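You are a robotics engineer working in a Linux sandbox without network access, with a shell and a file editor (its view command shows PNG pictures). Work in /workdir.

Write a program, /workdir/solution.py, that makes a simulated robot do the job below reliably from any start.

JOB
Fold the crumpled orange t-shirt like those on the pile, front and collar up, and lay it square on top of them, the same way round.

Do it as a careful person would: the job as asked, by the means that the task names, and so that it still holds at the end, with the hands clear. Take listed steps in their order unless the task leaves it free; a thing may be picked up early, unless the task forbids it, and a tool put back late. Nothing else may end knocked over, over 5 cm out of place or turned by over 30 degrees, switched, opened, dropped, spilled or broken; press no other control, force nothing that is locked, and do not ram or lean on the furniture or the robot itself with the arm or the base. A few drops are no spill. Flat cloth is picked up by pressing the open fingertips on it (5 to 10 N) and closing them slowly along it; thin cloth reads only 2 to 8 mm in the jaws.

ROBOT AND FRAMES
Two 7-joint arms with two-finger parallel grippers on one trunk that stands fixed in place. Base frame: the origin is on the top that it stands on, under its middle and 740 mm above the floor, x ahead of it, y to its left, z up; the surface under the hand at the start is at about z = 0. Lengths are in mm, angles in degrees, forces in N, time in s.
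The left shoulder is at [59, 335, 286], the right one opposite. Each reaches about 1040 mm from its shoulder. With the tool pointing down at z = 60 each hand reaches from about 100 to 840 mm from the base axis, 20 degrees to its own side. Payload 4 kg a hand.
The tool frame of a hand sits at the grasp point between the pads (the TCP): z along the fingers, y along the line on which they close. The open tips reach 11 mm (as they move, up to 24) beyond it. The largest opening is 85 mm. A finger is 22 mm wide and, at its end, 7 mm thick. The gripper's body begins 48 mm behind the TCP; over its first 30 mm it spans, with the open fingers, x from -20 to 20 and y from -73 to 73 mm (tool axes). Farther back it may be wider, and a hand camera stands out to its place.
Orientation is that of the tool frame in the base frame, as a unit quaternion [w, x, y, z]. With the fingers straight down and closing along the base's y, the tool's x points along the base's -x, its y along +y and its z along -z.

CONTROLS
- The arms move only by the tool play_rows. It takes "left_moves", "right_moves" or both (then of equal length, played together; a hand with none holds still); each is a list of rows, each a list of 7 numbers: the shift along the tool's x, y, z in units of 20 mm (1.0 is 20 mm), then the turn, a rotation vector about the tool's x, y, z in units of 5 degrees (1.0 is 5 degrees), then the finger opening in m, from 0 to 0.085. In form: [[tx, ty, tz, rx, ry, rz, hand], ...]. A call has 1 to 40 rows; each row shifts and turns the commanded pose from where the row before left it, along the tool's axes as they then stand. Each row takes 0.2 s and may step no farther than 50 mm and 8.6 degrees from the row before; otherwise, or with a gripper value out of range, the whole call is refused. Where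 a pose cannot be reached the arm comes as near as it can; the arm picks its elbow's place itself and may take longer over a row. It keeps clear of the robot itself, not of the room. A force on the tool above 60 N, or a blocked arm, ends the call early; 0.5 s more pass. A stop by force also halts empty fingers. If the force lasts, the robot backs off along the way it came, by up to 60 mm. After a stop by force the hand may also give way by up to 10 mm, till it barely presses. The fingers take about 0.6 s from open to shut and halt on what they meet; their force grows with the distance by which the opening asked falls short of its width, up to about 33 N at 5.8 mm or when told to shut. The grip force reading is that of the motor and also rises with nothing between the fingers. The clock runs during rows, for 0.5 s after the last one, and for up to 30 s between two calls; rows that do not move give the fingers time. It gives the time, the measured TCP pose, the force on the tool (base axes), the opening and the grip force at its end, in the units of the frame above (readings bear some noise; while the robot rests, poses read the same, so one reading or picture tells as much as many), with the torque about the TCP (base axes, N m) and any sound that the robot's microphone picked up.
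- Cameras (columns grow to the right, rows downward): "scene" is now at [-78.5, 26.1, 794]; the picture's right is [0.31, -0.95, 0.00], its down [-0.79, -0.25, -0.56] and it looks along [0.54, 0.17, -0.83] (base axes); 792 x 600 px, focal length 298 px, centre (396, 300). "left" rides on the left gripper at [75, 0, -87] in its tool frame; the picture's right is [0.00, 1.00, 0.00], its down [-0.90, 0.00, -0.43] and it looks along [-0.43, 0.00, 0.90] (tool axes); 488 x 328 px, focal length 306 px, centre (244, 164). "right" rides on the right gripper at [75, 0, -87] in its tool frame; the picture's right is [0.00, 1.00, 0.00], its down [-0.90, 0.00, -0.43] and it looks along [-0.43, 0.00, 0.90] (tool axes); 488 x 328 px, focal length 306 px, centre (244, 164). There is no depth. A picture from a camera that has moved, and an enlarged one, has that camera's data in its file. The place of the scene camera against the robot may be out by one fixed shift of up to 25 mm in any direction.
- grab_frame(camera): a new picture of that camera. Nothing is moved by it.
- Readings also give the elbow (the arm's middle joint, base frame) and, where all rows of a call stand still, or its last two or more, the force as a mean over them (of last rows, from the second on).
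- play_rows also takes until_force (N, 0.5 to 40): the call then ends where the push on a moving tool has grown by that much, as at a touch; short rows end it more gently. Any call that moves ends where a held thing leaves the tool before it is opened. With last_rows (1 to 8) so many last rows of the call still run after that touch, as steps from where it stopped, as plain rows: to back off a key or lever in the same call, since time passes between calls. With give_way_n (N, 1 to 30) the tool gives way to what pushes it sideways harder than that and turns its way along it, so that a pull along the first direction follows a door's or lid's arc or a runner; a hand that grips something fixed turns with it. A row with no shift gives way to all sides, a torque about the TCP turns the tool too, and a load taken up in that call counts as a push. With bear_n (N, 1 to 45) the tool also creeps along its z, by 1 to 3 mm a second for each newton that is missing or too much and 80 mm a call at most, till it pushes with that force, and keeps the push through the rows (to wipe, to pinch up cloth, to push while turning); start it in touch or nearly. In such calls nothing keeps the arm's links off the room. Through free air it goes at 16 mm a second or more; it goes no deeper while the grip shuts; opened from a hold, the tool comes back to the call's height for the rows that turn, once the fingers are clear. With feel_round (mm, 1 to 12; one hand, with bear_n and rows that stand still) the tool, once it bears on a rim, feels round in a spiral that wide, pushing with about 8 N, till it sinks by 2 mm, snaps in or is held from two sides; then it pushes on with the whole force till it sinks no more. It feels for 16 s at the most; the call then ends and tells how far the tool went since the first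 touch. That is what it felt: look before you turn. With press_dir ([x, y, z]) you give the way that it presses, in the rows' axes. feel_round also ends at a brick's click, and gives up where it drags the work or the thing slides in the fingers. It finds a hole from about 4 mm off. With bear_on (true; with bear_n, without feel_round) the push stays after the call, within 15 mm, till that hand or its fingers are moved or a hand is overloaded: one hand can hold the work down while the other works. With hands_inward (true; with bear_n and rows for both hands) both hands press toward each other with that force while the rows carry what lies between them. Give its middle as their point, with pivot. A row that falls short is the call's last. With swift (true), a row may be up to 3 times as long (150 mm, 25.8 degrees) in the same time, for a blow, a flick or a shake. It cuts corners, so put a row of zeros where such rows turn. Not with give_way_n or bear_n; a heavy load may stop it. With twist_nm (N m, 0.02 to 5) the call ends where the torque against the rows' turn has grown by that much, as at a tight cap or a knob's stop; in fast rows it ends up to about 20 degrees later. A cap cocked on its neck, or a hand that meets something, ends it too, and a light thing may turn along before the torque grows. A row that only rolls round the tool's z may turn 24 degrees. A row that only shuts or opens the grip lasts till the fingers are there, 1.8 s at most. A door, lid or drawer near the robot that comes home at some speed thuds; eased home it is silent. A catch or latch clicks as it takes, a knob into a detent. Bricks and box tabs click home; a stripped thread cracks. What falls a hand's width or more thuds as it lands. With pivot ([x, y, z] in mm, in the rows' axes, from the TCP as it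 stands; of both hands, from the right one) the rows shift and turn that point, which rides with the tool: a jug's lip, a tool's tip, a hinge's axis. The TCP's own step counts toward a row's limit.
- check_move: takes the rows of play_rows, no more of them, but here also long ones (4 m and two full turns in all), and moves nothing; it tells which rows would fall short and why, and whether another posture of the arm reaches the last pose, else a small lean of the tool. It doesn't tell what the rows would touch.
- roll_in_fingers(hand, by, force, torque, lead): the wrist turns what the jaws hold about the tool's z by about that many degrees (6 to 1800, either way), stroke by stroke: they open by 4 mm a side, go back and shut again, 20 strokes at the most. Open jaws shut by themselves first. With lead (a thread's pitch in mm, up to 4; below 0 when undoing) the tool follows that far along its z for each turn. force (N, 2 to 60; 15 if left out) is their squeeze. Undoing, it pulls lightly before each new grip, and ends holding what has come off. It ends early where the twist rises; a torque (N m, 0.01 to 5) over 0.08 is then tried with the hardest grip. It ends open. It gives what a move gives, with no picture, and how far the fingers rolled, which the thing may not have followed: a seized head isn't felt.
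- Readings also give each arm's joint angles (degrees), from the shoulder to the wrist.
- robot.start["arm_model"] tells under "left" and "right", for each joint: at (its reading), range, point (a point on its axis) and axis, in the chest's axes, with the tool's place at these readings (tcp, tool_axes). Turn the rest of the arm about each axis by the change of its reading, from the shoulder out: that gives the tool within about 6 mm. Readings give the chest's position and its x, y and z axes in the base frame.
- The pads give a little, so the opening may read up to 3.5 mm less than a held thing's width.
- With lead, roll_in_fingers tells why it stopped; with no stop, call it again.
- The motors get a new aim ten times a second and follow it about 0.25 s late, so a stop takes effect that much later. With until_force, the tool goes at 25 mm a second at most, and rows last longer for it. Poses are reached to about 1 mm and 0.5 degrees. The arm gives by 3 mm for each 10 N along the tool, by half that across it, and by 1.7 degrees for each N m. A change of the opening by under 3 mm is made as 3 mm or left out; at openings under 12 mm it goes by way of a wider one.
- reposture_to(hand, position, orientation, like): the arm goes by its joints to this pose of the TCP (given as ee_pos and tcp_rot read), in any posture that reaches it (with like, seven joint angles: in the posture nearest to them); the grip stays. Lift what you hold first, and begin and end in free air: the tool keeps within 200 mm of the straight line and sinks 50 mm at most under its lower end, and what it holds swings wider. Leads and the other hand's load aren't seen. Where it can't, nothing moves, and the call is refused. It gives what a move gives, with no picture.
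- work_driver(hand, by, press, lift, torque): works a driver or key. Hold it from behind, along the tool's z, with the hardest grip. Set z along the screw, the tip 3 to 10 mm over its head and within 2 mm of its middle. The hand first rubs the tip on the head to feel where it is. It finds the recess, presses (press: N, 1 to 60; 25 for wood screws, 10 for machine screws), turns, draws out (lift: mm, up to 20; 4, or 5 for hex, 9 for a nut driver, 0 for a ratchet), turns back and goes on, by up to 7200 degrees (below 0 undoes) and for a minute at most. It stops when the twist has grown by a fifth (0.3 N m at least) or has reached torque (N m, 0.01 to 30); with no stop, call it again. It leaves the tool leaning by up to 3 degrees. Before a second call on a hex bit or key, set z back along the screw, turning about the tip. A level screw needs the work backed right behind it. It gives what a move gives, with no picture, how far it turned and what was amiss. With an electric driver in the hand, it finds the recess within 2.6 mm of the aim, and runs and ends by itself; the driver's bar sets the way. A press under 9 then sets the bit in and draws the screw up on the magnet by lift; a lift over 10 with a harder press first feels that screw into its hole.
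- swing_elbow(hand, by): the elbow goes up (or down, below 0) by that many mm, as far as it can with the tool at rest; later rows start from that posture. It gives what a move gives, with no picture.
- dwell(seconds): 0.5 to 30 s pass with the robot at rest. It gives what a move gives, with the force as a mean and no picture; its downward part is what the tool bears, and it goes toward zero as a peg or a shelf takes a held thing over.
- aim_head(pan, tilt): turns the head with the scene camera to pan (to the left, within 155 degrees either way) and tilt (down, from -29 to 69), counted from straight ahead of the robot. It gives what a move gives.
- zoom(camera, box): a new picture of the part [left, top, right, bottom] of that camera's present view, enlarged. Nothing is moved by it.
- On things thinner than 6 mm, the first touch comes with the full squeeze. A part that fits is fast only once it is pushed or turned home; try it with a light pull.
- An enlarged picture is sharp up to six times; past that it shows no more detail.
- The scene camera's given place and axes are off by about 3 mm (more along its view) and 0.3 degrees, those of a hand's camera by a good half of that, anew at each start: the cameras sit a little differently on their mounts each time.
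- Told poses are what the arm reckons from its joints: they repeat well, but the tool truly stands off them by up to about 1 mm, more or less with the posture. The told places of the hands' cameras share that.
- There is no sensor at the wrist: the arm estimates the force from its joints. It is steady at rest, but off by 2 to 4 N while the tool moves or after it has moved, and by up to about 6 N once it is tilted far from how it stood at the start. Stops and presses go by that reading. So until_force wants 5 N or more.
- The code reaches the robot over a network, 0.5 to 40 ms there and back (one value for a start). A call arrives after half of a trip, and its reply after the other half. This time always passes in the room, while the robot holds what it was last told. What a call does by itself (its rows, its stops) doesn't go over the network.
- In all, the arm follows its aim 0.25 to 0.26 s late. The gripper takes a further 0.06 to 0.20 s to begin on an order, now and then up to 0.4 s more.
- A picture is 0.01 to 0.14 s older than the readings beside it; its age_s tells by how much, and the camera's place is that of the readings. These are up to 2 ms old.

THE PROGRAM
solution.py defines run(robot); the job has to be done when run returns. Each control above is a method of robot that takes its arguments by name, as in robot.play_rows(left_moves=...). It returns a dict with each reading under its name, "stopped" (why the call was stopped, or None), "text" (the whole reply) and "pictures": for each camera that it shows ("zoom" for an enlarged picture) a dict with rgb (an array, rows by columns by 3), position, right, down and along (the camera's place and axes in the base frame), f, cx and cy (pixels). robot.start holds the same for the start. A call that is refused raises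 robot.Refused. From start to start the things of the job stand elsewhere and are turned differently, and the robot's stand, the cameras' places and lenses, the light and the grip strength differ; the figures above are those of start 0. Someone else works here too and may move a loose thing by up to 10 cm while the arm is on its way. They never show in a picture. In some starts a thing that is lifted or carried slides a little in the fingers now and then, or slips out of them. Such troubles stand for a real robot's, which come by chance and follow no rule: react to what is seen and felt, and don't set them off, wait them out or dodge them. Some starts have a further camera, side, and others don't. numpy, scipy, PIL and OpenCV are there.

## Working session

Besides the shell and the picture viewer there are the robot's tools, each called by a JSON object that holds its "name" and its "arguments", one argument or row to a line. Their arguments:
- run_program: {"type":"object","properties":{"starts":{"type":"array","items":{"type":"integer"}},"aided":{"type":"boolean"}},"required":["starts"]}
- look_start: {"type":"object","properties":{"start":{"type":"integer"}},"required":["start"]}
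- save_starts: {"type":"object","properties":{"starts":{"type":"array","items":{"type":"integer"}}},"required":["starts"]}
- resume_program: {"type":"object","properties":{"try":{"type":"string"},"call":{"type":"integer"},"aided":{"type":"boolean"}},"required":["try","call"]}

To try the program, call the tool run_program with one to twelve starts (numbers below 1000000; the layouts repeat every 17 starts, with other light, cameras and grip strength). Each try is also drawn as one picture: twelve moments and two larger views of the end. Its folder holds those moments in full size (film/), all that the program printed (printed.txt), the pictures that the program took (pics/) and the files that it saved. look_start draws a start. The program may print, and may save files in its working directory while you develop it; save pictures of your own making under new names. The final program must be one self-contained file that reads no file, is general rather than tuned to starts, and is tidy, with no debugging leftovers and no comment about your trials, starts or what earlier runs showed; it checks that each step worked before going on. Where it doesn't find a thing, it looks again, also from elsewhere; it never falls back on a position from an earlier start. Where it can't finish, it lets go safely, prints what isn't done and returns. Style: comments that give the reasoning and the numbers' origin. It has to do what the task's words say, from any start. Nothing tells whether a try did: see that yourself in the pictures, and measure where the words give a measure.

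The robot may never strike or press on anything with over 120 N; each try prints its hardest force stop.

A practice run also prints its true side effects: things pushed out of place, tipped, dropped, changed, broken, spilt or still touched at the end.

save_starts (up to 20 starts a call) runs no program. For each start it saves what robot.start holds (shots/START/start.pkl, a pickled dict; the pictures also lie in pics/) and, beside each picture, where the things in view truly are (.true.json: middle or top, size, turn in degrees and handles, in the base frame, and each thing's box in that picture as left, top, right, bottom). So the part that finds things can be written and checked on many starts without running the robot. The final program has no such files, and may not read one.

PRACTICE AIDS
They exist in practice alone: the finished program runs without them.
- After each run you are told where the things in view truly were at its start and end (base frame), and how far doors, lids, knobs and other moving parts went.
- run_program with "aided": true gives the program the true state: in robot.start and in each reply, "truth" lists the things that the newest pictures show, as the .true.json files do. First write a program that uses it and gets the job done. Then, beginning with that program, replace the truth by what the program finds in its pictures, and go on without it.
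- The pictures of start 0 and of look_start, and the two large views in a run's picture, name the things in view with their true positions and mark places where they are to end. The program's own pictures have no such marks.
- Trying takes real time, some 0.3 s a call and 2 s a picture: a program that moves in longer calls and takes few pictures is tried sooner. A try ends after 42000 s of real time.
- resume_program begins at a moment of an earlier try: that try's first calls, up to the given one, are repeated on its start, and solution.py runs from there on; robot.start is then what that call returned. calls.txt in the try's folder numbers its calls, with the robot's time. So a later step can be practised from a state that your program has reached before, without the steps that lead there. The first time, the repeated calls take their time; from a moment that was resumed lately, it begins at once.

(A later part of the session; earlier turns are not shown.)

```bash
cd /workdir/dev; cat src/c_robot.py src/d_view.py
```

```text
# ------------------------------------------------------------------ motion
CLEAR = 95        # fingertip height for travel: above the pile, the heap and a low basket
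OPEN = 85


def lookout(hand, angle, radius, z, lean):
    """An open hand that points and looks away from its shoulder."""
    return pose(around(hand, angle, radius), z, angle, unit(angle) * lean, OPEN)


class Arms:
    """Moves the two hands through poses and checks that they got there."""

    def __init__(self, robot):
        self.robot, self.walls, self.pose = robot, [], {}
        self.reading = robot.start
        for hand in HANDS:
            opening = self.reading[hand + '_opening']
            self.pose[hand] = pose((0, 0), 0, 0, opening=min(opening, OPEN) if opening > 15 else 0)
        self.take(robot.start)

    def measured(self, hand):
        w, x, y, z = self.reading[hand + '_tcp_rot']
        return np.array(self.reading[hand + '_ee_pos'], float), Rotation.from_quat([x, y, z, w]).as_matrix()

    def take(self, reply):
        """Note a reply; the poses then are the measured ones."""
        self.reading = reply
        for hand in HANDS:
            tcp, axes = self.measured(hand)
            x, z, opening = axes[:, 0], axes[:, 2], self.pose[hand][6]
            level = x + x[2] / (1 - z[2]) * (z - [0, 0, 1])
            tip = tcp + tip_length(opening) * z
            camera = heading(hand, tip) + wrap(bearing(level) - heading(hand, tip))
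            tilt = unit(bearing(z)) * np.degrees(np.arccos(min(-z[2], 1)))
            self.pose[hand] = pose(tip[:2], tip[2], camera, tilt, opening)

    def play(self, tracks, **options):
        """Play poses, one to a row."""
        for first in range(0, len(next(iter(tracks.values()))), 40):
            moves = {}
            for hand, track in tracks.items():
                track = np.array(track[first:first + 40])
                tcp, axes = (np.concatenate([[now], rest]) for now, rest in zip(self.measured(hand), tool_frame(track)))
                back = np.swapaxes(axes[:-1], 1, 2)
                shift = (back @ np.diff(tcp, axis=0)[..., None])[..., 0]
                turn = Rotation.from_matrix(back @ axes[1:]).as_rotvec(degrees=True)
                moves[hand + '_moves'] = np.c_[shift / 20, turn / 5, np.clip(track[:, 6], 0, OPEN) / 1000].tolist()
                self.pose[hand] = track[-1]
            aims = dict(self.pose)
            try:
                self.take(self.robot.play_rows(**moves, **options))
            except self.robot.Refused as refusal:
                self.take(self.reading)
                raise Trouble(f'a move was refused: {refusal}')
            if options:
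                return bool(self.reading['stopped'])
            if self.reading['stopped'] or any(length(aims[h][:3] - self.pose[h][:3]) > 15 for h in tracks):
                raise Trouble(f"a move ended early: {self.reading['stopped'] or 'a hand fell short'}")

    def plan(self, ways, step, exact=False):
        """Rows through the given poses, and their worst strain."""
        count = len(next(iter(ways.values())))
        tracks = {h: np.array([self.pose[h], *ways.get(h, [self.pose[h]] * count)]) for h in HANDS}
        for hand, track in tracks.items():
            # The camera's bearing is counted from the arm's heading, so that the
            # wrist never rolls through its stop.
            course = np.unwrap(heading(hand, track), period=360)
            track[:, 3] = course + wrap(track[:, 3] - course)
        tracks, strain = relieved(paced(tracks, 45, 12), self.walls, [h for h in HANDS if h not in ways], exact)
        return {h: track[1:] for h, track in paced(tracks, step).items() if h in ways}, strain

    def move(self, ways, step=46, **options):
        """Go through poses; the openings change evenly on the way."""
        tracks, strain = self.plan(ways, step)
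        if strain > 2 * LIMIT:
            raise Trouble('the arms cannot follow a move')
        return self.play(tracks, **options)

    def swing(self, hand, goal, pull=0):
        """A way for an empty hand: up and round its own shoulder, drawn in by the share `pull` on the way."""
        start = changed(self.pose[hand], z=max(self.pose[hand][2], CLEAR - 5))
        share = np.linspace(0, 1, 7)
        course = np.array([heading(hand, p) for p in (start, goal)])
        radius = np.array([length(p[:2] - SHOULDER[hand][:2]) for p in (start, goal)])
        way = np.linspace(start, goal, 7)
        angle = np.interp(share, (0, 1), course)
        way[:, :2] = around(hand, angle, np.interp(share, (0, 1), radius) * (1 - pull * np.sin(np.pi * share)))
        way[:, 3] = angle + np.interp(share, (0, 1), wrap([start[3], goal[3]] - course))
        way[:, 2] += 250 * max(pull, 0) * np.sin(np.pi * share)
        return list(way)

    def travel(self, goals, detour=True):
        """Bring empty hands to poses, if need be one after the other or by a detour."""
        self.level_elbows()
        best = None
        for pull, first in [(p, f) for f in (None, *goals) for p in (0, .25, -.2)]:
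            ways = {h: self.swing(h, goal, pull) for h, goal in goals.items()}
            if first:
                ways = {h: way + way[-1:] * 7 if h == first else way[:1] * 7 + way for h, way in ways.items()}
            tracks, strain = self.plan(ways, 46, exact=True)
            if best is None or strain < best[1] - 1:
                best = tracks, strain
            if strain < LIMIT / 2:
                break
        if best[1] > LIMIT and detour:
            self.travel({h: lookout(h, 0, 370, 300, 10) for h in HANDS}, False)
            return self.travel(goals, False)
        if best[1] > 2 * LIMIT:
            raise Trouble('no free way for the hands')
        count = len(next(iter(best[0].values())))
        for rows in np.array_split(np.arange(count), count // 18 + 1):
            self.play({h: track[rows] for h, track in best[0].items()})
            self.level_elbows()

    def straighten(self, hand, goal):
        """Go to a pose by the joints, ending with the arm in its upright plane."""
        tcp, axes = tool_frame(goal)
        x, y, z, w = Rotation.from_matrix(axes).as_quat()
        try:
            self.take(self.robot.reposture_to(hand=hand, position=tcp.tolist(), orientation=np.array([w, x, y, z]).tolist(),
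                                              like=joint_angles(hand, goal).tolist()))
        except self.robot.Refused as refusal:
            raise Trouble(f'an arm could not be straightened: {refusal}')

    def level_elbows(self):
        """An elbow lags whenever its hand swings round, and the lags would add up; bring it back into its plane."""
        for hand in HANDS:
            off = length(self.reading[hand + '_elbow'] - posture(hand, self.pose[hand])[0][ELBOW])
            if off > 40 or abs(self.reading[hand + '_joint angles'][2]) > 35:
                with suppress(Trouble):            # too near the other arm: it is done at the next stop
                    self.straighten(hand, self.pose[hand])

    def holds(self, hand):
        """Shut and empty, the jaws read 0; the thinnest tuft of cloth keeps them 0.3 mm apart."""
        return self.reading[hand + '_opening'] > .15


# ------------------------------------------------------------------- views
# All seeing is done with the hand cameras, whose places are known best.  Their
# pictures are mapped onto a plan of the table: row = y, column = x.
CELL, PLAN_ORIGIN, PLAN_SIZE = 2., np.array([-600., -1200]), (900, 1200)
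# Picture axes in the tool frame: right, down, along.
CAMERA_AXES = np.array([[0, 1, 0], [-.9017, 0, -.4323], [-.4323, 0, .9017]])
FIELD = np.array([.77, .51])       # slopes of the picture's edges, less a small margin


def cells_to_mm(cells):
    return PLAN_ORIGIN + CELL * np.asarray(cells, float)


def look_up(plan, xy):
    """Values of a plan at points; those outside it get the value at its rim."""
    column, row = np.moveaxis(np.clip(np.rint((xy - PLAN_ORIGIN) / CELL), 0, np.array(PLAN_SIZE) - 1).astype(int), -1, 0)
    return plan[row, column]


def filled(polygon):
    plan = np.zeros(PLAN_SIZE[::-1], np.uint8)
    return cv2.fillPoly(plan, [np.rint((polygon - PLAN_ORIGIN) / CELL).astype(np.int32)], 1) > 0


def distance_to(mask):
    return CELL * np.minimum(cv2.distanceTransform((~mask).astype(np.uint8), cv2.DIST_L2, 5), 1000)


def opened(mask, width):
    """A mask without its parts that are narrower than this."""
    return cv2.morphologyEx(mask.astype(np.uint8), cv2.MORPH_OPEN, np.ones([int(width / CELL) | 1] * 2)) > 0


def outlines(mask, least):
    """Outer outlines of the patches of at least this area, largest first."""
    found = cv2.findContours(mask.astype(np.uint8), cv2.RETR_EXTERNAL, cv2.CHAIN_APPROX_NONE)[0]
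    found = sorted(found, key=cv2.contourArea, reverse=True)
    return [cells_to_mm(c[:, 0]) for c in found if cv2.contourArea(c) * CELL ** 2 >= least]


def area(outline):
    return cv2.contourArea(outline.astype(np.float32))


def covering(hand, poses):
    """Centres and radii of balls that cover an arm; the first seven are its upper arm."""
    balls = posture(hand, poses)[0]
    chain = np.concatenate([np.broadcast_to(SHOULDER[hand], balls[..., :1, :].shape), balls[..., :9, :]], -2)
    _, y, z = tool_axes(poses)
    links = [chain[..., i // 2, :] / 2 + chain[..., (i + 1) // 2, :] / 2 for i in range(19)]
    fingers = [poses[..., :3] - back * z + side * (poses[..., 6:] / 2 + 5) * y for back in (8, 30, 52) for side in (-1, 1)]
    return np.concatenate([np.stack(links + fingers, -2), balls[..., 9:, :]], -2), np.array([62] * 19 + [18] * 6 + [38] * 4)


def blocked(eye, rays, centres, radii):
    """Which lines of sight meet a ball."""
    centres = centres - eye[..., None, :]
    grazing = np.sqrt(np.maximum(dot(centres, centres) - radii ** 2, 0))
    return (rays / length(rays)[..., None] @ np.swapaxes(centres, -1, -2) > grazing[..., None, :]).any(-1)


def unhidden(hand, poses, eye, axes, rays):
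    """Which lines of sight of a hand's camera miss its fingers, its arm and the robot's posts."""
    slopes = rays @ np.swapaxes(axes, -1, -2)
    across, down = np.moveaxis(slopes[..., :2] / np.maximum(slopes[..., 2:], 1e-3), -1, 0)
    # The fingers rise from the lower edge of the picture; their tips are 125 mm from the lens.
    opening = poses[..., 6:]
    beside = abs(across) - opening / 2 / 125 + .01
    hidden = (down > .125 - (OPEN - opening) / 1200) & (beside > 0) & (beside < .08 + down)
    posts = np.array([(x, y, z, radius + 12) for x, y, radius, top in POSTS for z in range(0, top, 35)], float)
    centres, radii = covering(hand, poses)
    return ~(hidden | blocked(eye, rays, posts[:, :3], posts[:, 3]) | blocked(eye, rays, centres[..., :7, :], radii[:7]))


def sights(hand, poses, points):
    """The camera's place at these poses, its rays to the points, and which of them it shows."""
    tcp, tool = tool_frame(poses)
    eye, axes = tcp + tool @ CAMERA_AT, CAMERA_AXES @ np.swapaxes(tool, -1, -2)
    rays = points - eye[..., None, :]
    slopes = rays @ np.swapaxes(axes, -1, -2)
    return eye, rays, (abs(slopes[..., :2]) < FIELD * slopes[..., 2:]).all(-1) & unhidden(hand, poses, eye, axes, rays)


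def vantages(hand, centre):
    """Poses all over the hand's reach from which its camera looks at a point of the table."""
    turn, radius, z, roll = grid((-75, -45, -22, 0, 22, 45, 75), range(200, 701, 70), range(250, 571, 80), range(-135, 136, 45)).T
    course = np.clip(heading(hand, centre) + turn, *{'left': (-70, 115), 'right': (-115, 70)}[hand])    # in front of the posts
    poses = np.c_[around(hand, course, radius), z, course + roll, np.zeros((len(z), 2)), np.full(len(z), OPEN)]
    for _ in range(3):
        tcp, tool = tool_frame(poses)
        eye = tcp + tool @ CAMERA_AT
        away = centre - eye[:, :2]
        # The camera looks 26 degrees toward the fingers; the free part of its picture is 5 degrees above that.
        poses[:, 4:6] = unit(bearing(away)) * np.degrees(np.arctan2(length(away), eye[:, 2]))[:, None] + 21 * unit(poses[:, 3])
    return poses[length(poses[:, 4:6]) < 62]


class View:
    """A picture of a hand camera, without the parts that show the robot itself."""

    def __init__(self, picture, hand, poses):
        self.eye, self.focal = np.array(picture['position'], float), picture['f']
        self.axes = np.array([picture[k] for k in ('right', 'down', 'along')], float)
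        # Pixel indices name pixel centres, half a pixel in from the picture's own coordinates.
        self.centre = np.array([picture['cx'], picture['cy']]) - .5
        self.colour = cv2.GaussianBlur(picture['rgb'].astype(np.float32), (0, 0), .8) + 1
        height, width = self.colour.shape[:2]
        rays = at(grid(range(2, width, 4), range(2, height, 4)) - self.centre, self.focal) @ self.axes
        clear = (unhidden(hand, poses[hand], self.eye, self.axes, rays)
                 & ~blocked(self.eye, rays, *covering(OTHER[hand], poses[OTHER[hand]])))
        clear = clear.reshape(len(range(2, width, 4)), -1).T
        self.valid = cv2.resize(clear.astype(np.float32), (width, height)) > .9
        red, green, blue = np.moveaxis(self.colour, -1, 0)
        # Ratios of the channels hold in light and shade, but not from one light or camera to the next.  The
        # cloth has 27 to 45 % as much blue as red and the table 2.2 times that, so the limit is set between them.
        warm = self.valid & (red > 25) & (green > .42 * red) & (green < .9 * red)
        sure = (blue / red)[warm & (blue < .48 * red)]
        self.orange = warm & (blue < red * (min(1.45 * np.median(sure), .61) if len(sure) > 600 else .48))

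    def plan(self, image, height=0):
        """An image of this view on the plan, taken to lie at that height; 0 where it is not seen."""
        steps = np.stack([(CELL, 0, 0), (0, CELL, 0), at(PLAN_ORIGIN, height) - self.eye], 1)
        lens = np.array([[self.focal, 0, self.centre[0]], [0, self.focal, self.centre[1]], [0, 0, 1]])
        return cv2.warpPerspective(image.astype(np.float32), lens @ self.axes @ steps, PLAN_SIZE,
                                   flags=cv2.INTER_LINEAR | cv2.WARP_INVERSE_MAP)

    def sample(self, image, points):
        """Values of an image at points in the room, and whether the view shows these."""
        slopes = (points - self.eye) @ self.axes.T
        where = (self.centre + self.focal * slopes[:, :2] / np.maximum(slopes[:, 2:], 1)).astype(np.float32)[None]
        values, shown = (cv2.remap(i.astype(np.float32), where, None, cv2.INTER_LINEAR)[0] for i in (image, self.valid))
        return values, shown > .99

    def ground(self):
        """The point of the table's plane behind each pixel."""
        rays = at(np.moveaxis(np.indices(self.valid.shape)[::-1], 0, -1) - self.centre, self.focal) @ self.axes
        return self.eye[:2] - rays[..., :2] * self.eye[2] / np.minimum(rays[..., 2:], -1)

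    def shirt(self):
        """The orange cloth with its print and the blur round its edge."""
        return ndimage.maximum_filter(ndimage.binary_fill_holes(self.orange), 19)

    def seen(self, height=0):
        return self.plan(self.valid, height) > .99
```

```bash
cd /workdir/dev; cat src/e_room.py; cat src/g_shirt.py
```

```text
# -------------------------------------------------------------------- room

def blend(views, image_of, height=0):
    """Mean of an image over the views on the plan, and where any of them sees."""
    total, count = 0, 0
    for view in views:
        seen = view.seen(height)
        total, count = total + (view.plan(image_of(view), height).T * seen.T).T, count + seen
    return (total.T / np.maximum(count, 1).T).T, count > 0


def find_table(views):
    """The table's four edges as (outward normal, offset), and those of them that are walls.

    An edge lies in the table's plane, so it falls on the same line in all views,
    and it is darker on its outer side: the floor, or the shadow in the seam to a
    wall.  Beyond a seam it gets bright again, and that tells the walls.
    """
    slope, count = 0, 0
    for view in views:
        shade = cv2.GaussianBlur(view.plan(np.log(view.colour.sum(-1))), (0, 0), 1.5)
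        seen = cv2.erode(view.seen().astype(np.uint8), np.ones((11, 11)))
        slope, count = slope + np.stack(np.gradient(shade)[::-1], -1) * seen[..., None], count + seen
    darker = -slope / np.maximum(count, 1)[..., None] / CELL
    rows, columns = np.nonzero(length(darker) > .008)       # 0.8 % a mm: above stains and soft shadows
    points, normals = cells_to_mm(np.c_[columns, rows]), bearing(darker[rows, columns])
    feet = np.array(POSTS, float)[:3, :2]

    def line(angle):
        offsets = points[abs(wrap(normals - angle)) < 12] @ unit(angle)
        votes, bins = np.histogram(offsets, np.arange((feet @ unit(angle)).max() + 35, 1500, 4))
        votes = np.convolve(votes, (1, 2, 1), 'same')
        return votes.max(), bins[votes.argmax()] + 2

    turn = max(np.arange(0, 90, .5), key=lambda a: sum(line(a + side)[0] for side in (0, 90, 180, 270)))
    edges = [(unit(turn + side), line(turn + side)[1]) for side in (0, 90, 180, 270)]
    corners = np.array([n * d + m * e for (n, d), (m, e) in zip(edges, edges[1:] + edges[:1])])
    light, seen = blend(views, lambda view: view.colour.sum(-1))
    walls = []
    for (normal, offset), a, b in zip(edges, np.roll(corners, 1, 0), corners):
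        spots = np.linspace(a, b, 60)[:, None] + np.array([4, 8, 12, 60])[:, None] * normal
        values = look_up(light, spots)[look_up(seen, spots).all(1)]
        if len(values) > 10 and np.median(values[:, :3].min(1) / values[:, 3]) < .85:
            walls.append((normal, offset + 8))
    return corners, walls


def rectangle(outline, near):
    """Frame at the centre of the least rectangle round an outline, turned least from `near`; its size."""
    centre, _, angle = cv2.minAreaRect(outline.astype(np.float32))
    frame = np.array([*centre, near + wrap(angle - near, 90)])
    return frame, np.ptp(to_local(frame, outline), axis=0)


class Pile:
    """The folded shirts: a frame at their middle with y toward the collar, their size and height."""

    def __init__(self, frame, size, top):
        self.frame, self.size, self.top = frame, size, top
        self.body = size - (4, 12)       # what to fold to: folds spread a little, and the collar's points stand out

    def local(self, margin=0):
        half = self.size / 2 + margin
        return box(half[0], -half[1], half[1])

    def outline(self, margin=0):
        return to_world(self.frame, self.local(margin))


class Room:
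    """The table, its walls, and what stands on it apart from the orange shirt."""

    def __init__(self, views):
        self.corners, self.walls = find_table(views)
        self.top = filled(self.corners)
        self.to_edge = distance_to(~self.top) - distance_to(self.top)
        # What the survey could not see counts as taken, except right round the robot's own posts.
        self.things = np.zeros_like(self.top)
        posts = np.any([filled(box(105, -105, 105) + (x, y)) for x, y, _, _ in POSTS[:3]], 0)
        self.blind = opened(self.top & ~np.any([view.seen() for view in views], 0) & ~posts, 50)
        self.note(views)

    def tint(self, view):
        """Colour of each pixel as against the bare table's, whatever the light and the camera's cast."""
        tint = np.log(view.colour[..., ::2] / view.colour[..., 1:2])
        on_table = look_up(self.top, view.ground()) & view.valid & ~view.orange
        if on_table.sum() < 2000:
            return np.zeros_like(tint)
        light = view.colour.sum(-1)
        return tint - np.median(tint[on_table & (light >= np.median(light[on_table]))], 0)

    def foreign(self, views, height):
        """Where the views show something that is not the table, and where the shirt does not hide that.

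        The table's own tint varies by 0.05; a pale blue basket differs from it by 0.2.
        """
        other = blend(views, lambda view: (length(self.tint(view)) > .13) & ~view.shirt(), height)[0]
        shown = blend(views, lambda view: ~view.shirt(), height)[0]
        return opened((other > shown / 2) & (shown > .3) & (self.to_edge > 12), 14), shown > .3

    def note(self, views):
        """Bring the plan of the things up to date where these views see."""
        foreign, shown = self.foreign(views, 20)
        self.things = opened(np.where(shown, foreign, self.things), 14)
        self.outlines = [cv2.convexHull(o.astype(np.float32))[:, 0].astype(float) for o in outlines(self.things, 2500)]
        self.to_things = distance_to(np.any([self.blind] + [filled(o) for o in self.outlines], 0))

    def cramp(self, cloth):
        """How tight it is for cloth to lie at these points."""
        to_posts = np.min([length(cloth - (x, y)) - radius for x, y, radius, _ in POSTS[:3]], 0)
        return (excess(look_up(self.to_edge, cloth).min(-1), 45, -5) + excess(to_posts.min(-1), 45, 5)
                + excess(look_up(self.to_things, cloth).min(-1), 70, 15))

    def pile_outline(self):
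        """The thing whose size is most like that of a shirt folded in thirds and in half."""
        misfits = [abs(np.log(np.sort(rectangle(o, 0)[1]) / (.58 * 2 * HEM, NECK[1] / 2))).max() for o in self.outlines]
        return self.outlines[np.argmin(misfits)] if misfits and min(misfits) < .25 else None

    def measure_pile(self, view, near, top):
        """The top shirt of the pile, from a view that shows all four sides; None if it does not."""
        tint = view.plan(self.tint(view), top - 6)        # its rounded rim lies a little below its top
        seen = view.seen(top - 6)
        known = filled(near) & seen & (length(tint) > .13)
        if known.sum() * CELL ** 2 < 5000:
            return None
        colour = np.median(tint[known], 0)
        same = opened(seen & (length(tint - colour) < length(colour) / 2) & (self.to_edge > 0), 6)
        found = [o for o in outlines(same, 15000) if length(o.mean(0) - near.mean(0)) < 200]
        if not found or np.mean(look_up(distance_to(~seen), found[0]) < 6) > .15:       # a whole side is 22 %
            return None
        frame, size = rectangle(found[0], 0)
        if size[0] > size[1]:
            frame, size = rectangle(found[0], frame[2] + 90)
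        # A print sits on the chest, and that lies toward the fold, away from the collar.
        printed = (distance_to(~filled(found[0])) > 8) & ~same
        if printed.sum() * CELL ** 2 < 300:
            return None
        if to_local(frame, cells_to_mm(np.argwhere(printed)[:, ::-1])).mean(0)[1] > 0:
            frame[2] = wrap(frame[2] + 180)
        return Pile(frame, size + 10, top)                # the rim's last 5 mm are lost in its shadow


# ------------------------------------------------------------------- shirt
HALF_OUTLINE = np.array([(0, 0), (HEM, 0), ARMPIT, SLEEVE, SEAM, NECK, NAPE], float)
BODY = border(np.r_[HALF_OUTLINE, HALF_OUTLINE[-2:0:-1] * (-1, 1)], 12)
BODY = BODY[(BODY[:, 1] < ARMPIT[1] - 25) | (abs(BODY[:, 0]) < 100)]     # the sleeves lie differently each time
DISC = np.array([spot for spot in grid(*[range(-48, 49, 6)] * 2) if length(spot) < 50])


class Shirt:
    """The orange shirt as seen from above.  Where views overlap, the earlier one counts."""

    def __init__(self, views, room, height):
        self.views = views
        cloth = seen = np.zeros(PLAN_SIZE[::-1], bool)
        for view in views:
            cloth, seen = np.where(seen, cloth, view.plan(view.orange, height) > .5), seen | view.seen(height)
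        cloth &= seen & (room.to_edge > -100)
        found = outlines(~opened(~cloth, 6), 3000)
        self.found = bool(found)
        if not found:
            return
        self.trace(found[0])
        inside = filled(found[0])
        self.whole = look_up(distance_to(~seen), self.outline).min() > 6
        self.to_print = distance_to(~cloth & inside)
        self.print = cells_to_mm(np.argwhere(opened(inside & seen & ~cloth, 8))[:, ::-1])
        self.shows_print = len(self.print) * CELL ** 2 > 700

    def trace(self, line):
        """Note the outline, anticlockwise and with a point every 2 mm, and its corners and notches."""
        self.depth = distance_to(~filled(line)) - distance_to(filled(line))       # negative outside the cloth
        line = line[::-1] if cv2.contourArea(line.astype(np.float32), True) < 0 else line
        line = ndimage.gaussian_filter1d(line, 1.5, axis=0, mode='wrap')
        along = np.cumsum(length(line - np.roll(line, 1, 0)))
        line = self.outline = np.stack([np.interp(np.arange(0, along[-1], CELL), along, c, period=along[-1]) for c in line.T], 1)
        bend = wrap(bearing(np.roll(line, -18, 0) - line) - bearing(line - np.roll(line, 18, 0)))
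        self.corners, self.notches = (np.flatnonzero((b > 45) & (b == ndimage.maximum_filter1d(b, 41, mode='wrap')))
                                      for b in (bend, -bend))

    def inward(self, point):
        """The bearing into the cloth from a point of its outline."""
        return bearing(DISC[look_up(self.depth, point + DISC) > 0].mean(0))

    def farthest(self, point):
        return self.outline[np.argmax(length(self.outline - point))]

    def neighbours(self, frame):
        """Two tips to hold next, after a lay by two others that ended on the x axis of this frame.

        The shirt falls open when it hangs from two neighbours among its sleeves and hem corners.
        """
        line, count = self.outline, len(self.outline)
        x, y = to_local(frame, line).T
        ends = {way: line[np.argmax(-way * x - y)] for way in (1, -1)}      # reached along the outline either way
        free = self.corners[y[self.corners] > 90]
        # A free sleeve has a corner within 110 mm of its armpit's notch; on the hem's side there is none so near.
        cuffs = [(way * (corner - notch) % count * CELL, notch, way)
                 for notch in self.notches[y[self.notches] > 70] for corner in free for way in (1, -1)]
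        if not cuffs or min(cuffs)[0] > 110:
            lowest = line[max(free, key=y.__getitem__, default=np.argmax(y))]
            return lowest, min(ends.values(), key=lambda end: abs(length(end - lowest) - 2 * HEM))
        _, notch, way = min(cuffs)
        along = way * (free - notch) % count * CELL
        cuff = line[free[np.argmax(along * (along < 170))]]                 # the cuff's upper corner
        # The end that was held beyond its shoulder is the other sleeve if it is far off, or else the neck.
        if length(ends[way] - cuff) > 320:
            return cuff, ends[way]
        return cuff, next((tip for tip in line[free[np.argsort(-along)]] if length(tip - cuff) > 220), ends[-way])

    def edge(self, frame, axis, sign, where):
        """How far the cloth reaches along an axis of a frame, in a finger's width round `where` on the other axis."""
        local = to_local(frame, self.outline)
        off = abs(local[:, 1 - axis] - where)
        return np.max(sign * local[off < off.min() + 5, axis])

    def side_grips(self, frame, side, sleeve_hand):
        """Grips on one side of the flat shirt: on the sleeve's tip and on the hem's corner."""
        x, y = to_local(frame, self.outline).T
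        sleeve = y[np.argmax(side * x + y / 2)] - 14
        return take_side(side, sleeve_hand, *[(self.edge(frame, 0, side, y), y) for y in (sleeve, 14)])

    def hem(self):
        """The hem's frame and half width if it lies open: a straight edge of its length between square corners."""
        line, count, corners = self.outline, len(self.outline), self.corners
        best = None, 1
        for a, b in ((a, b) for a in corners for b in corners if 1.55 * HEM < length(line[b] - line[a]) < 2.15 * HEM):
            frame = np.array([*(line[a] + line[b]) / 2, bearing(line[b] - line[a])])
            local = to_local(frame, np.roll(line, -a, 0))
            end = (b - a) % count
            sides = local[-np.arange(20, 70)] - local[0], local[(end + np.arange(20, 70)) % count] - local[end]
            misfit = max(abs(local[:end, 1]).max() / 30, abs(wrap(bearing(np.concatenate(sides)) - 90)).max() / 30)
            if misfit < best[1]:
                best = (frame, local[end, 0]), misfit
        return best[0]

    def fit(self, points, frame):
        """The frame near the given one in which these points lie best on the outline, and their misfit.

        The misfit leaves out the worst twentieth of them: a turned-up corner does not count.
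        """
        for step in (16, 8, 4, 2, 1):
            frames = frame + grid(*[range(-2, 3)] * 3) * (step, step, step / 4)
            frame = frames[np.minimum(abs(look_up(self.depth, to_world(frames[:, None], points))), 25).mean(-1).argmin()]
        return frame, np.percentile(abs(look_up(self.depth, to_world(frame, points))), 95)

    def squared(self, near):
        """Frame and size of the rectangle that the shirt fills, and by how much its outline strays from that.

        Each side lies where the outline runs along it for the most part.
        """
        frame = rectangle(self.outline, near)[0]
        for _ in range(3):
            local = to_local(frame, self.outline)
            sides = np.r_[local.T, -local.T] / np.tile(np.ptp(local, axis=0), 2)[:, None]
            sides = [local[(sides.argmax(0) == i) & (abs(sides[1 - i % 2]) < .4)] for i in range(4)]
            if min(map(len, sides)) < 10:
                return frame, np.ptp(local, axis=0), np.inf
            reach = np.array([np.median(side[:, i % 2]) for i, side in enumerate(sides)])
            slant = np.mean([np.polyfit(side[:, 1], side[:, 0], 1)[0] for side in sides[::2]])
            frame = moved(frame, *(reach[:2] + reach[2:]) / 2, -np.degrees(slant))
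        size = reach[:2] - reach[2:]
        return frame, size, abs((abs(to_local(frame, self.outline)) - size / 2).max(1)).max()
```

```bash
cd /workdir/dev; cat src/f_plan.py
```

```text
# ----------------------------------------------------------------- strokes
# The shirt's right half, lying flat: x from its middle, y from its hem.  These
# are the measures of the small t-shirt, taken from pictures of it laid out.
HEM, ARMPIT, SLEEVE, SEAM, NECK, NAPE = 160, (161, 252), (205, 360), (130, 392), (50, 428), (0, 413)

# A stroke gives each hand that takes part a list of poses in some frame, as a
# rule a grip and then the way along which the cloth is led.
SPARE = 11         # the outer finger comes down this far outside the cloth's edge
THIN, THICK = 39, 51   # openings for a few layers and for the whole folded shirt
AJAR = 13          # down to this opening the fingers close slowly; by then the cloth has risen between them


def grip(edge, inward, opening=THIN, lean=2):
    """The pose of a pinch on an edge: its inner finger stays, its outer one sweeps the edge in.

    On a stack the fingers lean, so that the outer one is on the table while the
    inner one is on top of the cloth.
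    """
    along = unit(inward)
    return pose(np.asarray(edge) + along * (opening - SPARE), max(2.5, .45 * lean), inward + 90, along * lean, opening)


def inward_of(grips):
    """A grip's direction into the cloth and its lean; it always leans that way a little."""
    along = unit(grips[..., 3] - 90)
    lean = dot(grips[..., 4:6], along)
    return along * np.sign(lean)[..., None], abs(lean)


def over(grips):
    """Where the open hand waits above a grip."""
    poses = grips.copy()
    poses[..., :3] += at(-inward_of(grips)[0] * grips[..., 6:] / 2, CLEAR)
    return poses


def way(points, inward=90, tilt=(0, 0)):
    return [pose(p[:2], p[2], inward + 90, tilt) for p in points]


def arc(start, end, height, inward, count):
    """Half an ellipse from one point over to another."""
    angles = np.linspace(0, np.pi, count + 1)[1:, None]
    start, end = np.asarray(start, float), np.asarray(end, float)
    return way(start + (end - start) * (1 - np.cos(angles)) / 2 + np.sin(angles) * [0, 0, height], inward)


def pair(side):
    """Each hand with the sign of its x, given that of the left one."""
    return ('left', side), ('right', -side)


def drag(hand):
    """Hang the shirt from one point and draw it down along -y: its lowest point trails."""
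    return {hand: way([(0, 440, 496), (0, 220, 255), (0, 0, 12)])}


def spread(side, span):
    """Hang it from two tips and draw it down along -y, so that it falls open behind the hands."""
    return {h: way([(s * span / 2, 400, 400), (s * span / 2, 200, 200), (s * span / 2, 0, 11)], 90 + 90 * s)
            for h, s in pair(side)}


def take_hem(side, half=HEM, edges=(0, 0)):
    """Grips on the hem's corners; `edges` tells where its edge lies at either hand."""
    return {h: [grip((s * (half - 10), y), 90)] for (h, s), y in zip(pair(side), edges)}


def lay_by_hem(side):
    """The collar touches first; the hands travel the shirt's length, or a pleat would be left across it."""
    return {h: way([(s * (HEM - 12), y, z) for y, z in ((447, 426), (242, 216), (47, 24), (22, 9))]) for h, s in pair(side)}


def take_side(side, sleeve_hand, sleeve=(SLEEVE[0], SLEEVE[1] - 14), hem=(HEM, 14)):
    return {h: [grip((side * x, y), 90 + 90 * side)] for h, (x, y) in ((sleeve_hand, sleeve), (OTHER[sleeve_hand], hem))}


def fold_side(grips, side, half_width, count=2):
    """Fold one side in by its sleeve and its hem corner; the bend takes up 8 mm of cloth.

    The sleeve is let go higher up, since the other one may lie there already.
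    """
    stroke = {}
    for hand, (first,) in grips.items():
        end = side * (2 * half_width + 8) - first[0]
        stroke[hand] = [first, *arc(first[:3], (end, first[1], 24 if first[1] > ARMPIT[1] else 11), .45 * abs(end - first[0]), 90 + 90 * side, count)]
    return stroke


def tow(side, half_span, distance):
    """Draw the strip nearer by its hem."""
    grips = {h: grip((s * half_span, 0), 90, lean=4) for h, s in pair(side)}
    return {h: [g, *way([(g[0], g[1] - distance, 9)])] for h, g in grips.items()}


def fold_in_half(side, half_span, edges=(412, 412), count=2):
    """Take the strip by its shoulders and bring them over to the hem."""
    stroke = {}
    for (hand, s), edge in zip(pair(side), edges):
        first = grip((s * half_span, edge), -90, lean=6)
        x = s * (half_span + 3)                    # a little wider keeps the collar edge taut
        stroke[hand] = [first, *arc((x, first[1], 16), (x, 38, 26), 150, -90, count)]
    return stroke


def take_packet(side, half_span, size):
    """Take the folded shirt (frame at its middle, y to the collar) by its collar end and let it hang."""
    return {h: [grip((s * half_span, size / 2), -90, THICK, 9),
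                *way([(s * half_span, size / 2 - 60, 76), (s * half_span, size / 2 - 150, size + 20)], -90)]
            for h, s in pair(side)}


def lay_packet(side, half_span, size, top):
    """Set its fold down, then swing its collar end down round it: nothing slides on what lies below."""
    hang = size - (THICK - SPARE)
    steps = ((0, hang + 60), (0, hang + 12), (25, hang - 3), (.5 * hang, .79 * hang), (.87 * hang, .42 * hang), (hang + 10, 24))
    return {h: way([(s * half_span, y - size / 2 - 12, top + z) for y, z in steps], -90, (0, -15)) for h, s in pair(side)}


def put(frame, stroke):
    """A stroke in a frame, or in each of many frames."""
    return {h: placed(np.asarray(frame)[..., None, :], np.array(poses)) for h, poses in stroke.items()}


def slant(poses):
    """How far the line from the right hand to the left one is turned from lying square across the robot."""
    return wrap(bearing(np.subtract(poses['left'], poses['right'])) - 90)


def joined(first, second):
    """One stroke after another.  Two hands turn with the line between them, so that the cloth is not wrung."""
    stroke = {}
    for hand in first:
        old = np.array(first[hand])
        new = np.array(np.broadcast_to(second[hand], old.shape[:-2] + second[hand].shape[-2:]))
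        if len(first) == 2:
            turn = slant(second) - slant(first)[..., -1:]
        else:
            turn = heading(hand, new) - heading(hand, old)[..., -1:]
        new[..., 3] = old[..., -1:, 3] + turn
        stroke[hand] = np.concatenate([old, new], -2)
    return stroke


def moved(frames, x, y, turn=0):
    return np.concatenate([to_world(frames, np.array([x, y], float)), frames[..., 2:] + turn], -1)


def sideways(frames, end):
    """The shirt's own frame after it was spread by one side, with its hem toward this end of the x axis."""
    return moved(frames, end * 180, HEM - 28, end * 90)


def rate(room, stroke, keep=7):
    """Strain of a stroke with the best tilts and each camera on its better side; and the stroke so done.

    For many frames at once, only the strains are given.
    """
    fits = {}
    for hand, poses in stroke.items():
        both = np.stack([poses, poses + [0, 0, 0, 180, 0, 0, 0]], -3)
        grips = int(poses[..., 0, 6].max() > 0)
        # Rather than roll the wrist near its stop, a hand twists the tuft that it holds.
        roll = both[..., 3] - heading(hand, both)
        roll += wrap(roll[..., :1]) - roll[..., :1]
        twist = np.clip(np.clip(roll, -135, 135) - roll, -50, 50) * (np.arange(roll.shape[-1]) >= grips)
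        both[..., 3] += twist
        if len(stroke) == 2:
            # A camera that stands out toward a near hand needs both hands to lean apart.
            across = (stroke[OTHER[hand]] - poses)[..., None, :, :2]
            facing = (dot(unit(both[..., 3]), across) > .7 * length(across)) & (length(across) < 220)
            both[..., 4:6] += 10 * facing[..., None] * unit(both[..., 3])
        first = both[..., :grips, :]
        parts = [eased(hand, first, room.walls, keep, over(first)), eased(hand, both[..., grips:, :], room.walls, keep)]
        options, balls, strain = (np.concatenate(p, axis) for p, axis in zip(zip(*parts), (-3, -4, -2)))
        middle = np.concatenate([over(first), both[..., grips:, :]], -2)[..., :2]       # the open gripper is 146 mm wide
        near = excess(look_up(room.to_things, middle), 95, 62) + excess(look_up(room.to_edge, both[..., :2]), 45, 10)
        extra = excess(abs(roll + twist), 160, 185) + (twist / 45) ** 2 + near * (both[..., 2] < 40)
        options[..., grips:, :, :] = both[..., grips:, None, :]      # along the way, the tilts are chosen when it is played
        fits[hand] = options, balls, strain + extra[..., None]
    hands = [h for h in HANDS if h in stroke]
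    # The axes are: frames, first camera's side, second one's, poses, first tilt, second tilt.
    total = fits[hands[0]][2][..., :, None, :, :, None]
    if len(hands) == 2:
        total = total + fits['right'][2][..., None, :, :, None, :] + crowding(
            fits['left'][1][..., :, None, :, :, None, :, :], fits['right'][1][..., None, :, :, None, :, :, :])
    each = total.min((-1, -2))
    whole = (each.max(-1) + each.mean(-1)) / 2
    if whole.ndim > 2:
        return whole.min((-1, -2)), None
    sides = np.unravel_index(whole.argmin(), whole.shape)
    tilts = np.array([np.unravel_index(t.argmin(), t.shape) for t in total[sides]]).T
    return whole.min(), {h: fits[h][0][side, np.arange(len(tilt)), tilt] for h, side, tilt in zip(hands, sides, tilts)}


def least(room, *strokes, keep=1):
    return np.min([rate(room, stroke, keep)[0] for stroke in strokes], 0)


def patch(half_widths):
    """Points that cover a shape given as (y, half width) pairs."""
    rows, widths = np.array(half_widths, float).T
    rows_at = np.unique(np.r_[rows, np.arange(rows[0], rows[-1], 60)])
    return np.array([(share * np.interp(y, rows, widths), y) for y in rows_at for share in np.linspace(-1, 1, 7)])


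def best_frame(room, cloth, costs):
    """The frame on the table in which the cloth has room and the strokes strain the arms least."""
    def ranked(frames, keep):
        total = room.cramp(to_world(frames[:, None], cloth))
        for cost, count in zip([None, *costs], np.geomspace(keep, keep / 10, len(costs) + 1)):
            total = total + (cost(frames) if cost else 0)
            order = np.argsort(total)[:int(count)]
            frames, total = frames[order], total[order]
        return frames, total

    spots = grid(np.arange(0, 900, 35), np.arange(-800, 800, 35))
    spots = spots[(look_up(room.to_edge, spots) > 0)
                  & (np.max([length(spots - SHOULDER[h][:2]) for h in HANDS], 0) < 1000)]
    frames = np.array([(*spot, turn) for spot in spots for turn in range(0, 360, 10)], float)
    frames, total = ranked(frames[room.cramp(to_world(frames[:, None], cloth)) < 2 * LIMIT], 4000)
    if not len(frames):
        raise Trouble('there is no room on the table')
    frames, total = ranked((frames[:4, None] + grid((-14, 0, 14), (-14, 0, 14), (-4, 0, 4))).reshape(-1, 3), 1000)
    return frames[0], total[0]


DRAGGED = patch(((-25, 40), (250, 125), (480, 100)))
SPREAD = patch(((-30, 240), (200, 230), (365, 170)))
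FLAT = patch(((0, HEM), (250, HEM + 10), (360, SLEEVE[0]), (NECK[1], 60)))
STRIP = patch(((0, 92), (NECK[1], 92)))
TOWS = (0, 70, 140, 210)


class Layout:
    """Where on the table each step is done."""

    def __init__(self, room, pile):
        self.room, self.pile = room, pile
        _, self.shift, self.side = min(((*self.pile_place(pile, side), side) for side in (-1, 1)), key=lambda found: found[0])
        # Folding in half turns the collar end round, so the hands' sides swap between the two frames.
        self.flat = best_frame(room, FLAT, [
            lambda f: least(room, put(f, lay_by_hem(-self.side))),
            lambda f: self.side_fold(f, 1),
            lambda f: self.side_fold(f, -1),
            self.last_steps])[0]
        self.drags = {h: best_frame(room, DRAGGED, [
            lambda f: least(room, put(f, drag(h))),
            lambda f: least(room, put(f, {h: [grip((0, -20), 90)], OTHER[h]: [grip((0, 470), -90)]})),
            lambda f: least(room, put(f, {OTHER[h]: [grip((0, 280), -90)]}))])[0] for h in HANDS}
        self.spread, _, self.spread_side = min(((*best_frame(room, SPREAD, [
            lambda f: least(room, put(f, spread(side, 440))),
            lambda f: least(room, put(moved(f, 0, 340, 180), take_hem(-side))),
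            lambda f: least(room, *[put(sideways(f, end), take_hem(s)) for end in (1, -1) for s in (1, -1)]),
            *[lambda f, h=h, s=s: least(room, put(f, {h: [grip((s * 90, 330), -90 - s * 35)],
                                                      OTHER[h]: [grip((-s * 220, 0), 90 - s * 55)]}))
              for h, s in pair(side)]]), side) for side in (-1, 1)), key=lambda found: found[1])
        self.planned_cramp = self.cramp()

    def cramp(self):
        places = (self.flat, FLAT), (self.spread, SPREAD), *[(frame, DRAGGED) for frame in self.drags.values()]
        return sum(self.room.cramp(to_world(frame, shape)) for frame, shape in places)

    def outdated(self):
        """Whether something has come to stand in the way since."""
        return self.cramp() > self.planned_cramp + LIMIT

    def onto_pile(self, side, frame):
        return put(frame, lay_packet(side, self.pile.body[0] / 2 - 22, self.pile.body[1], self.pile.top))

    def pile_place(self, pile, side):
        """The least strain of laying the shirt on the pile, and how far the pile must slide along its axes for that."""
        shifts = np.array([(0, 0)] + [unit(a) * d for a in (0, 90, 180, 270) for d in range(40, 321, 40)])
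        frames = np.array([moved(pile.frame, *shift) for shift in shifts])
        cost = 6 * (length(shifts) > 0) + length(shifts) / 80 + least(self.room, self.onto_pile(side, frames), keep=4)
        cost += excess(look_up(self.room.to_edge, to_world(frames[:, None], pile.local())).min(-1), 20, -5)
        return cost.min(), shifts[cost.argmin()]

    def side_fold(self, frames, side):
        return least(self.room, *[put(frames, fold_side(take_side(side, h), side, self.pile.body[0] / 2)) for h in HANDS])

    def finishing(self, frames, distance):
        """Strain of the last steps if the strip is first towed this far."""
        half, size = self.pile.body[0] / 2, self.pile.body[1]
        towed = moved(frames, 0, -distance)
        carry = joined(put(moved(towed, 0, size / 2, 180), take_packet(self.side, half - 22, size)),
                       self.onto_pile(self.side, moved(self.pile.frame, *self.shift)))
        carry = {h: poses[..., [0, 2, 3, -1], :] for h, poses in carry.items()}
        cost = least(self.room, put(towed, fold_in_half(-self.side, half - 16)), keep=4) + least(self.room, carry, keep=4)
        if distance:
            cost = cost + 2 + least(self.room, put(frames, tow(-self.side, half - 20, distance)), keep=4)
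        return cost + self.room.cramp(to_world(towed[..., None, :], STRIP))

    def last_steps(self, frames):
        return np.min([self.finishing(frames, distance) for distance in TOWS], 0)

    def handy(self, frame):
        """Whether a flat shirt can be folded where it lies about as well as in the planned place."""
        frames = np.array([frame, self.flat])
        here, planned = self.side_fold(frames, 1) + self.side_fold(frames, -1) + self.last_steps(frames)
        return here < planned + LIMIT / 2
```

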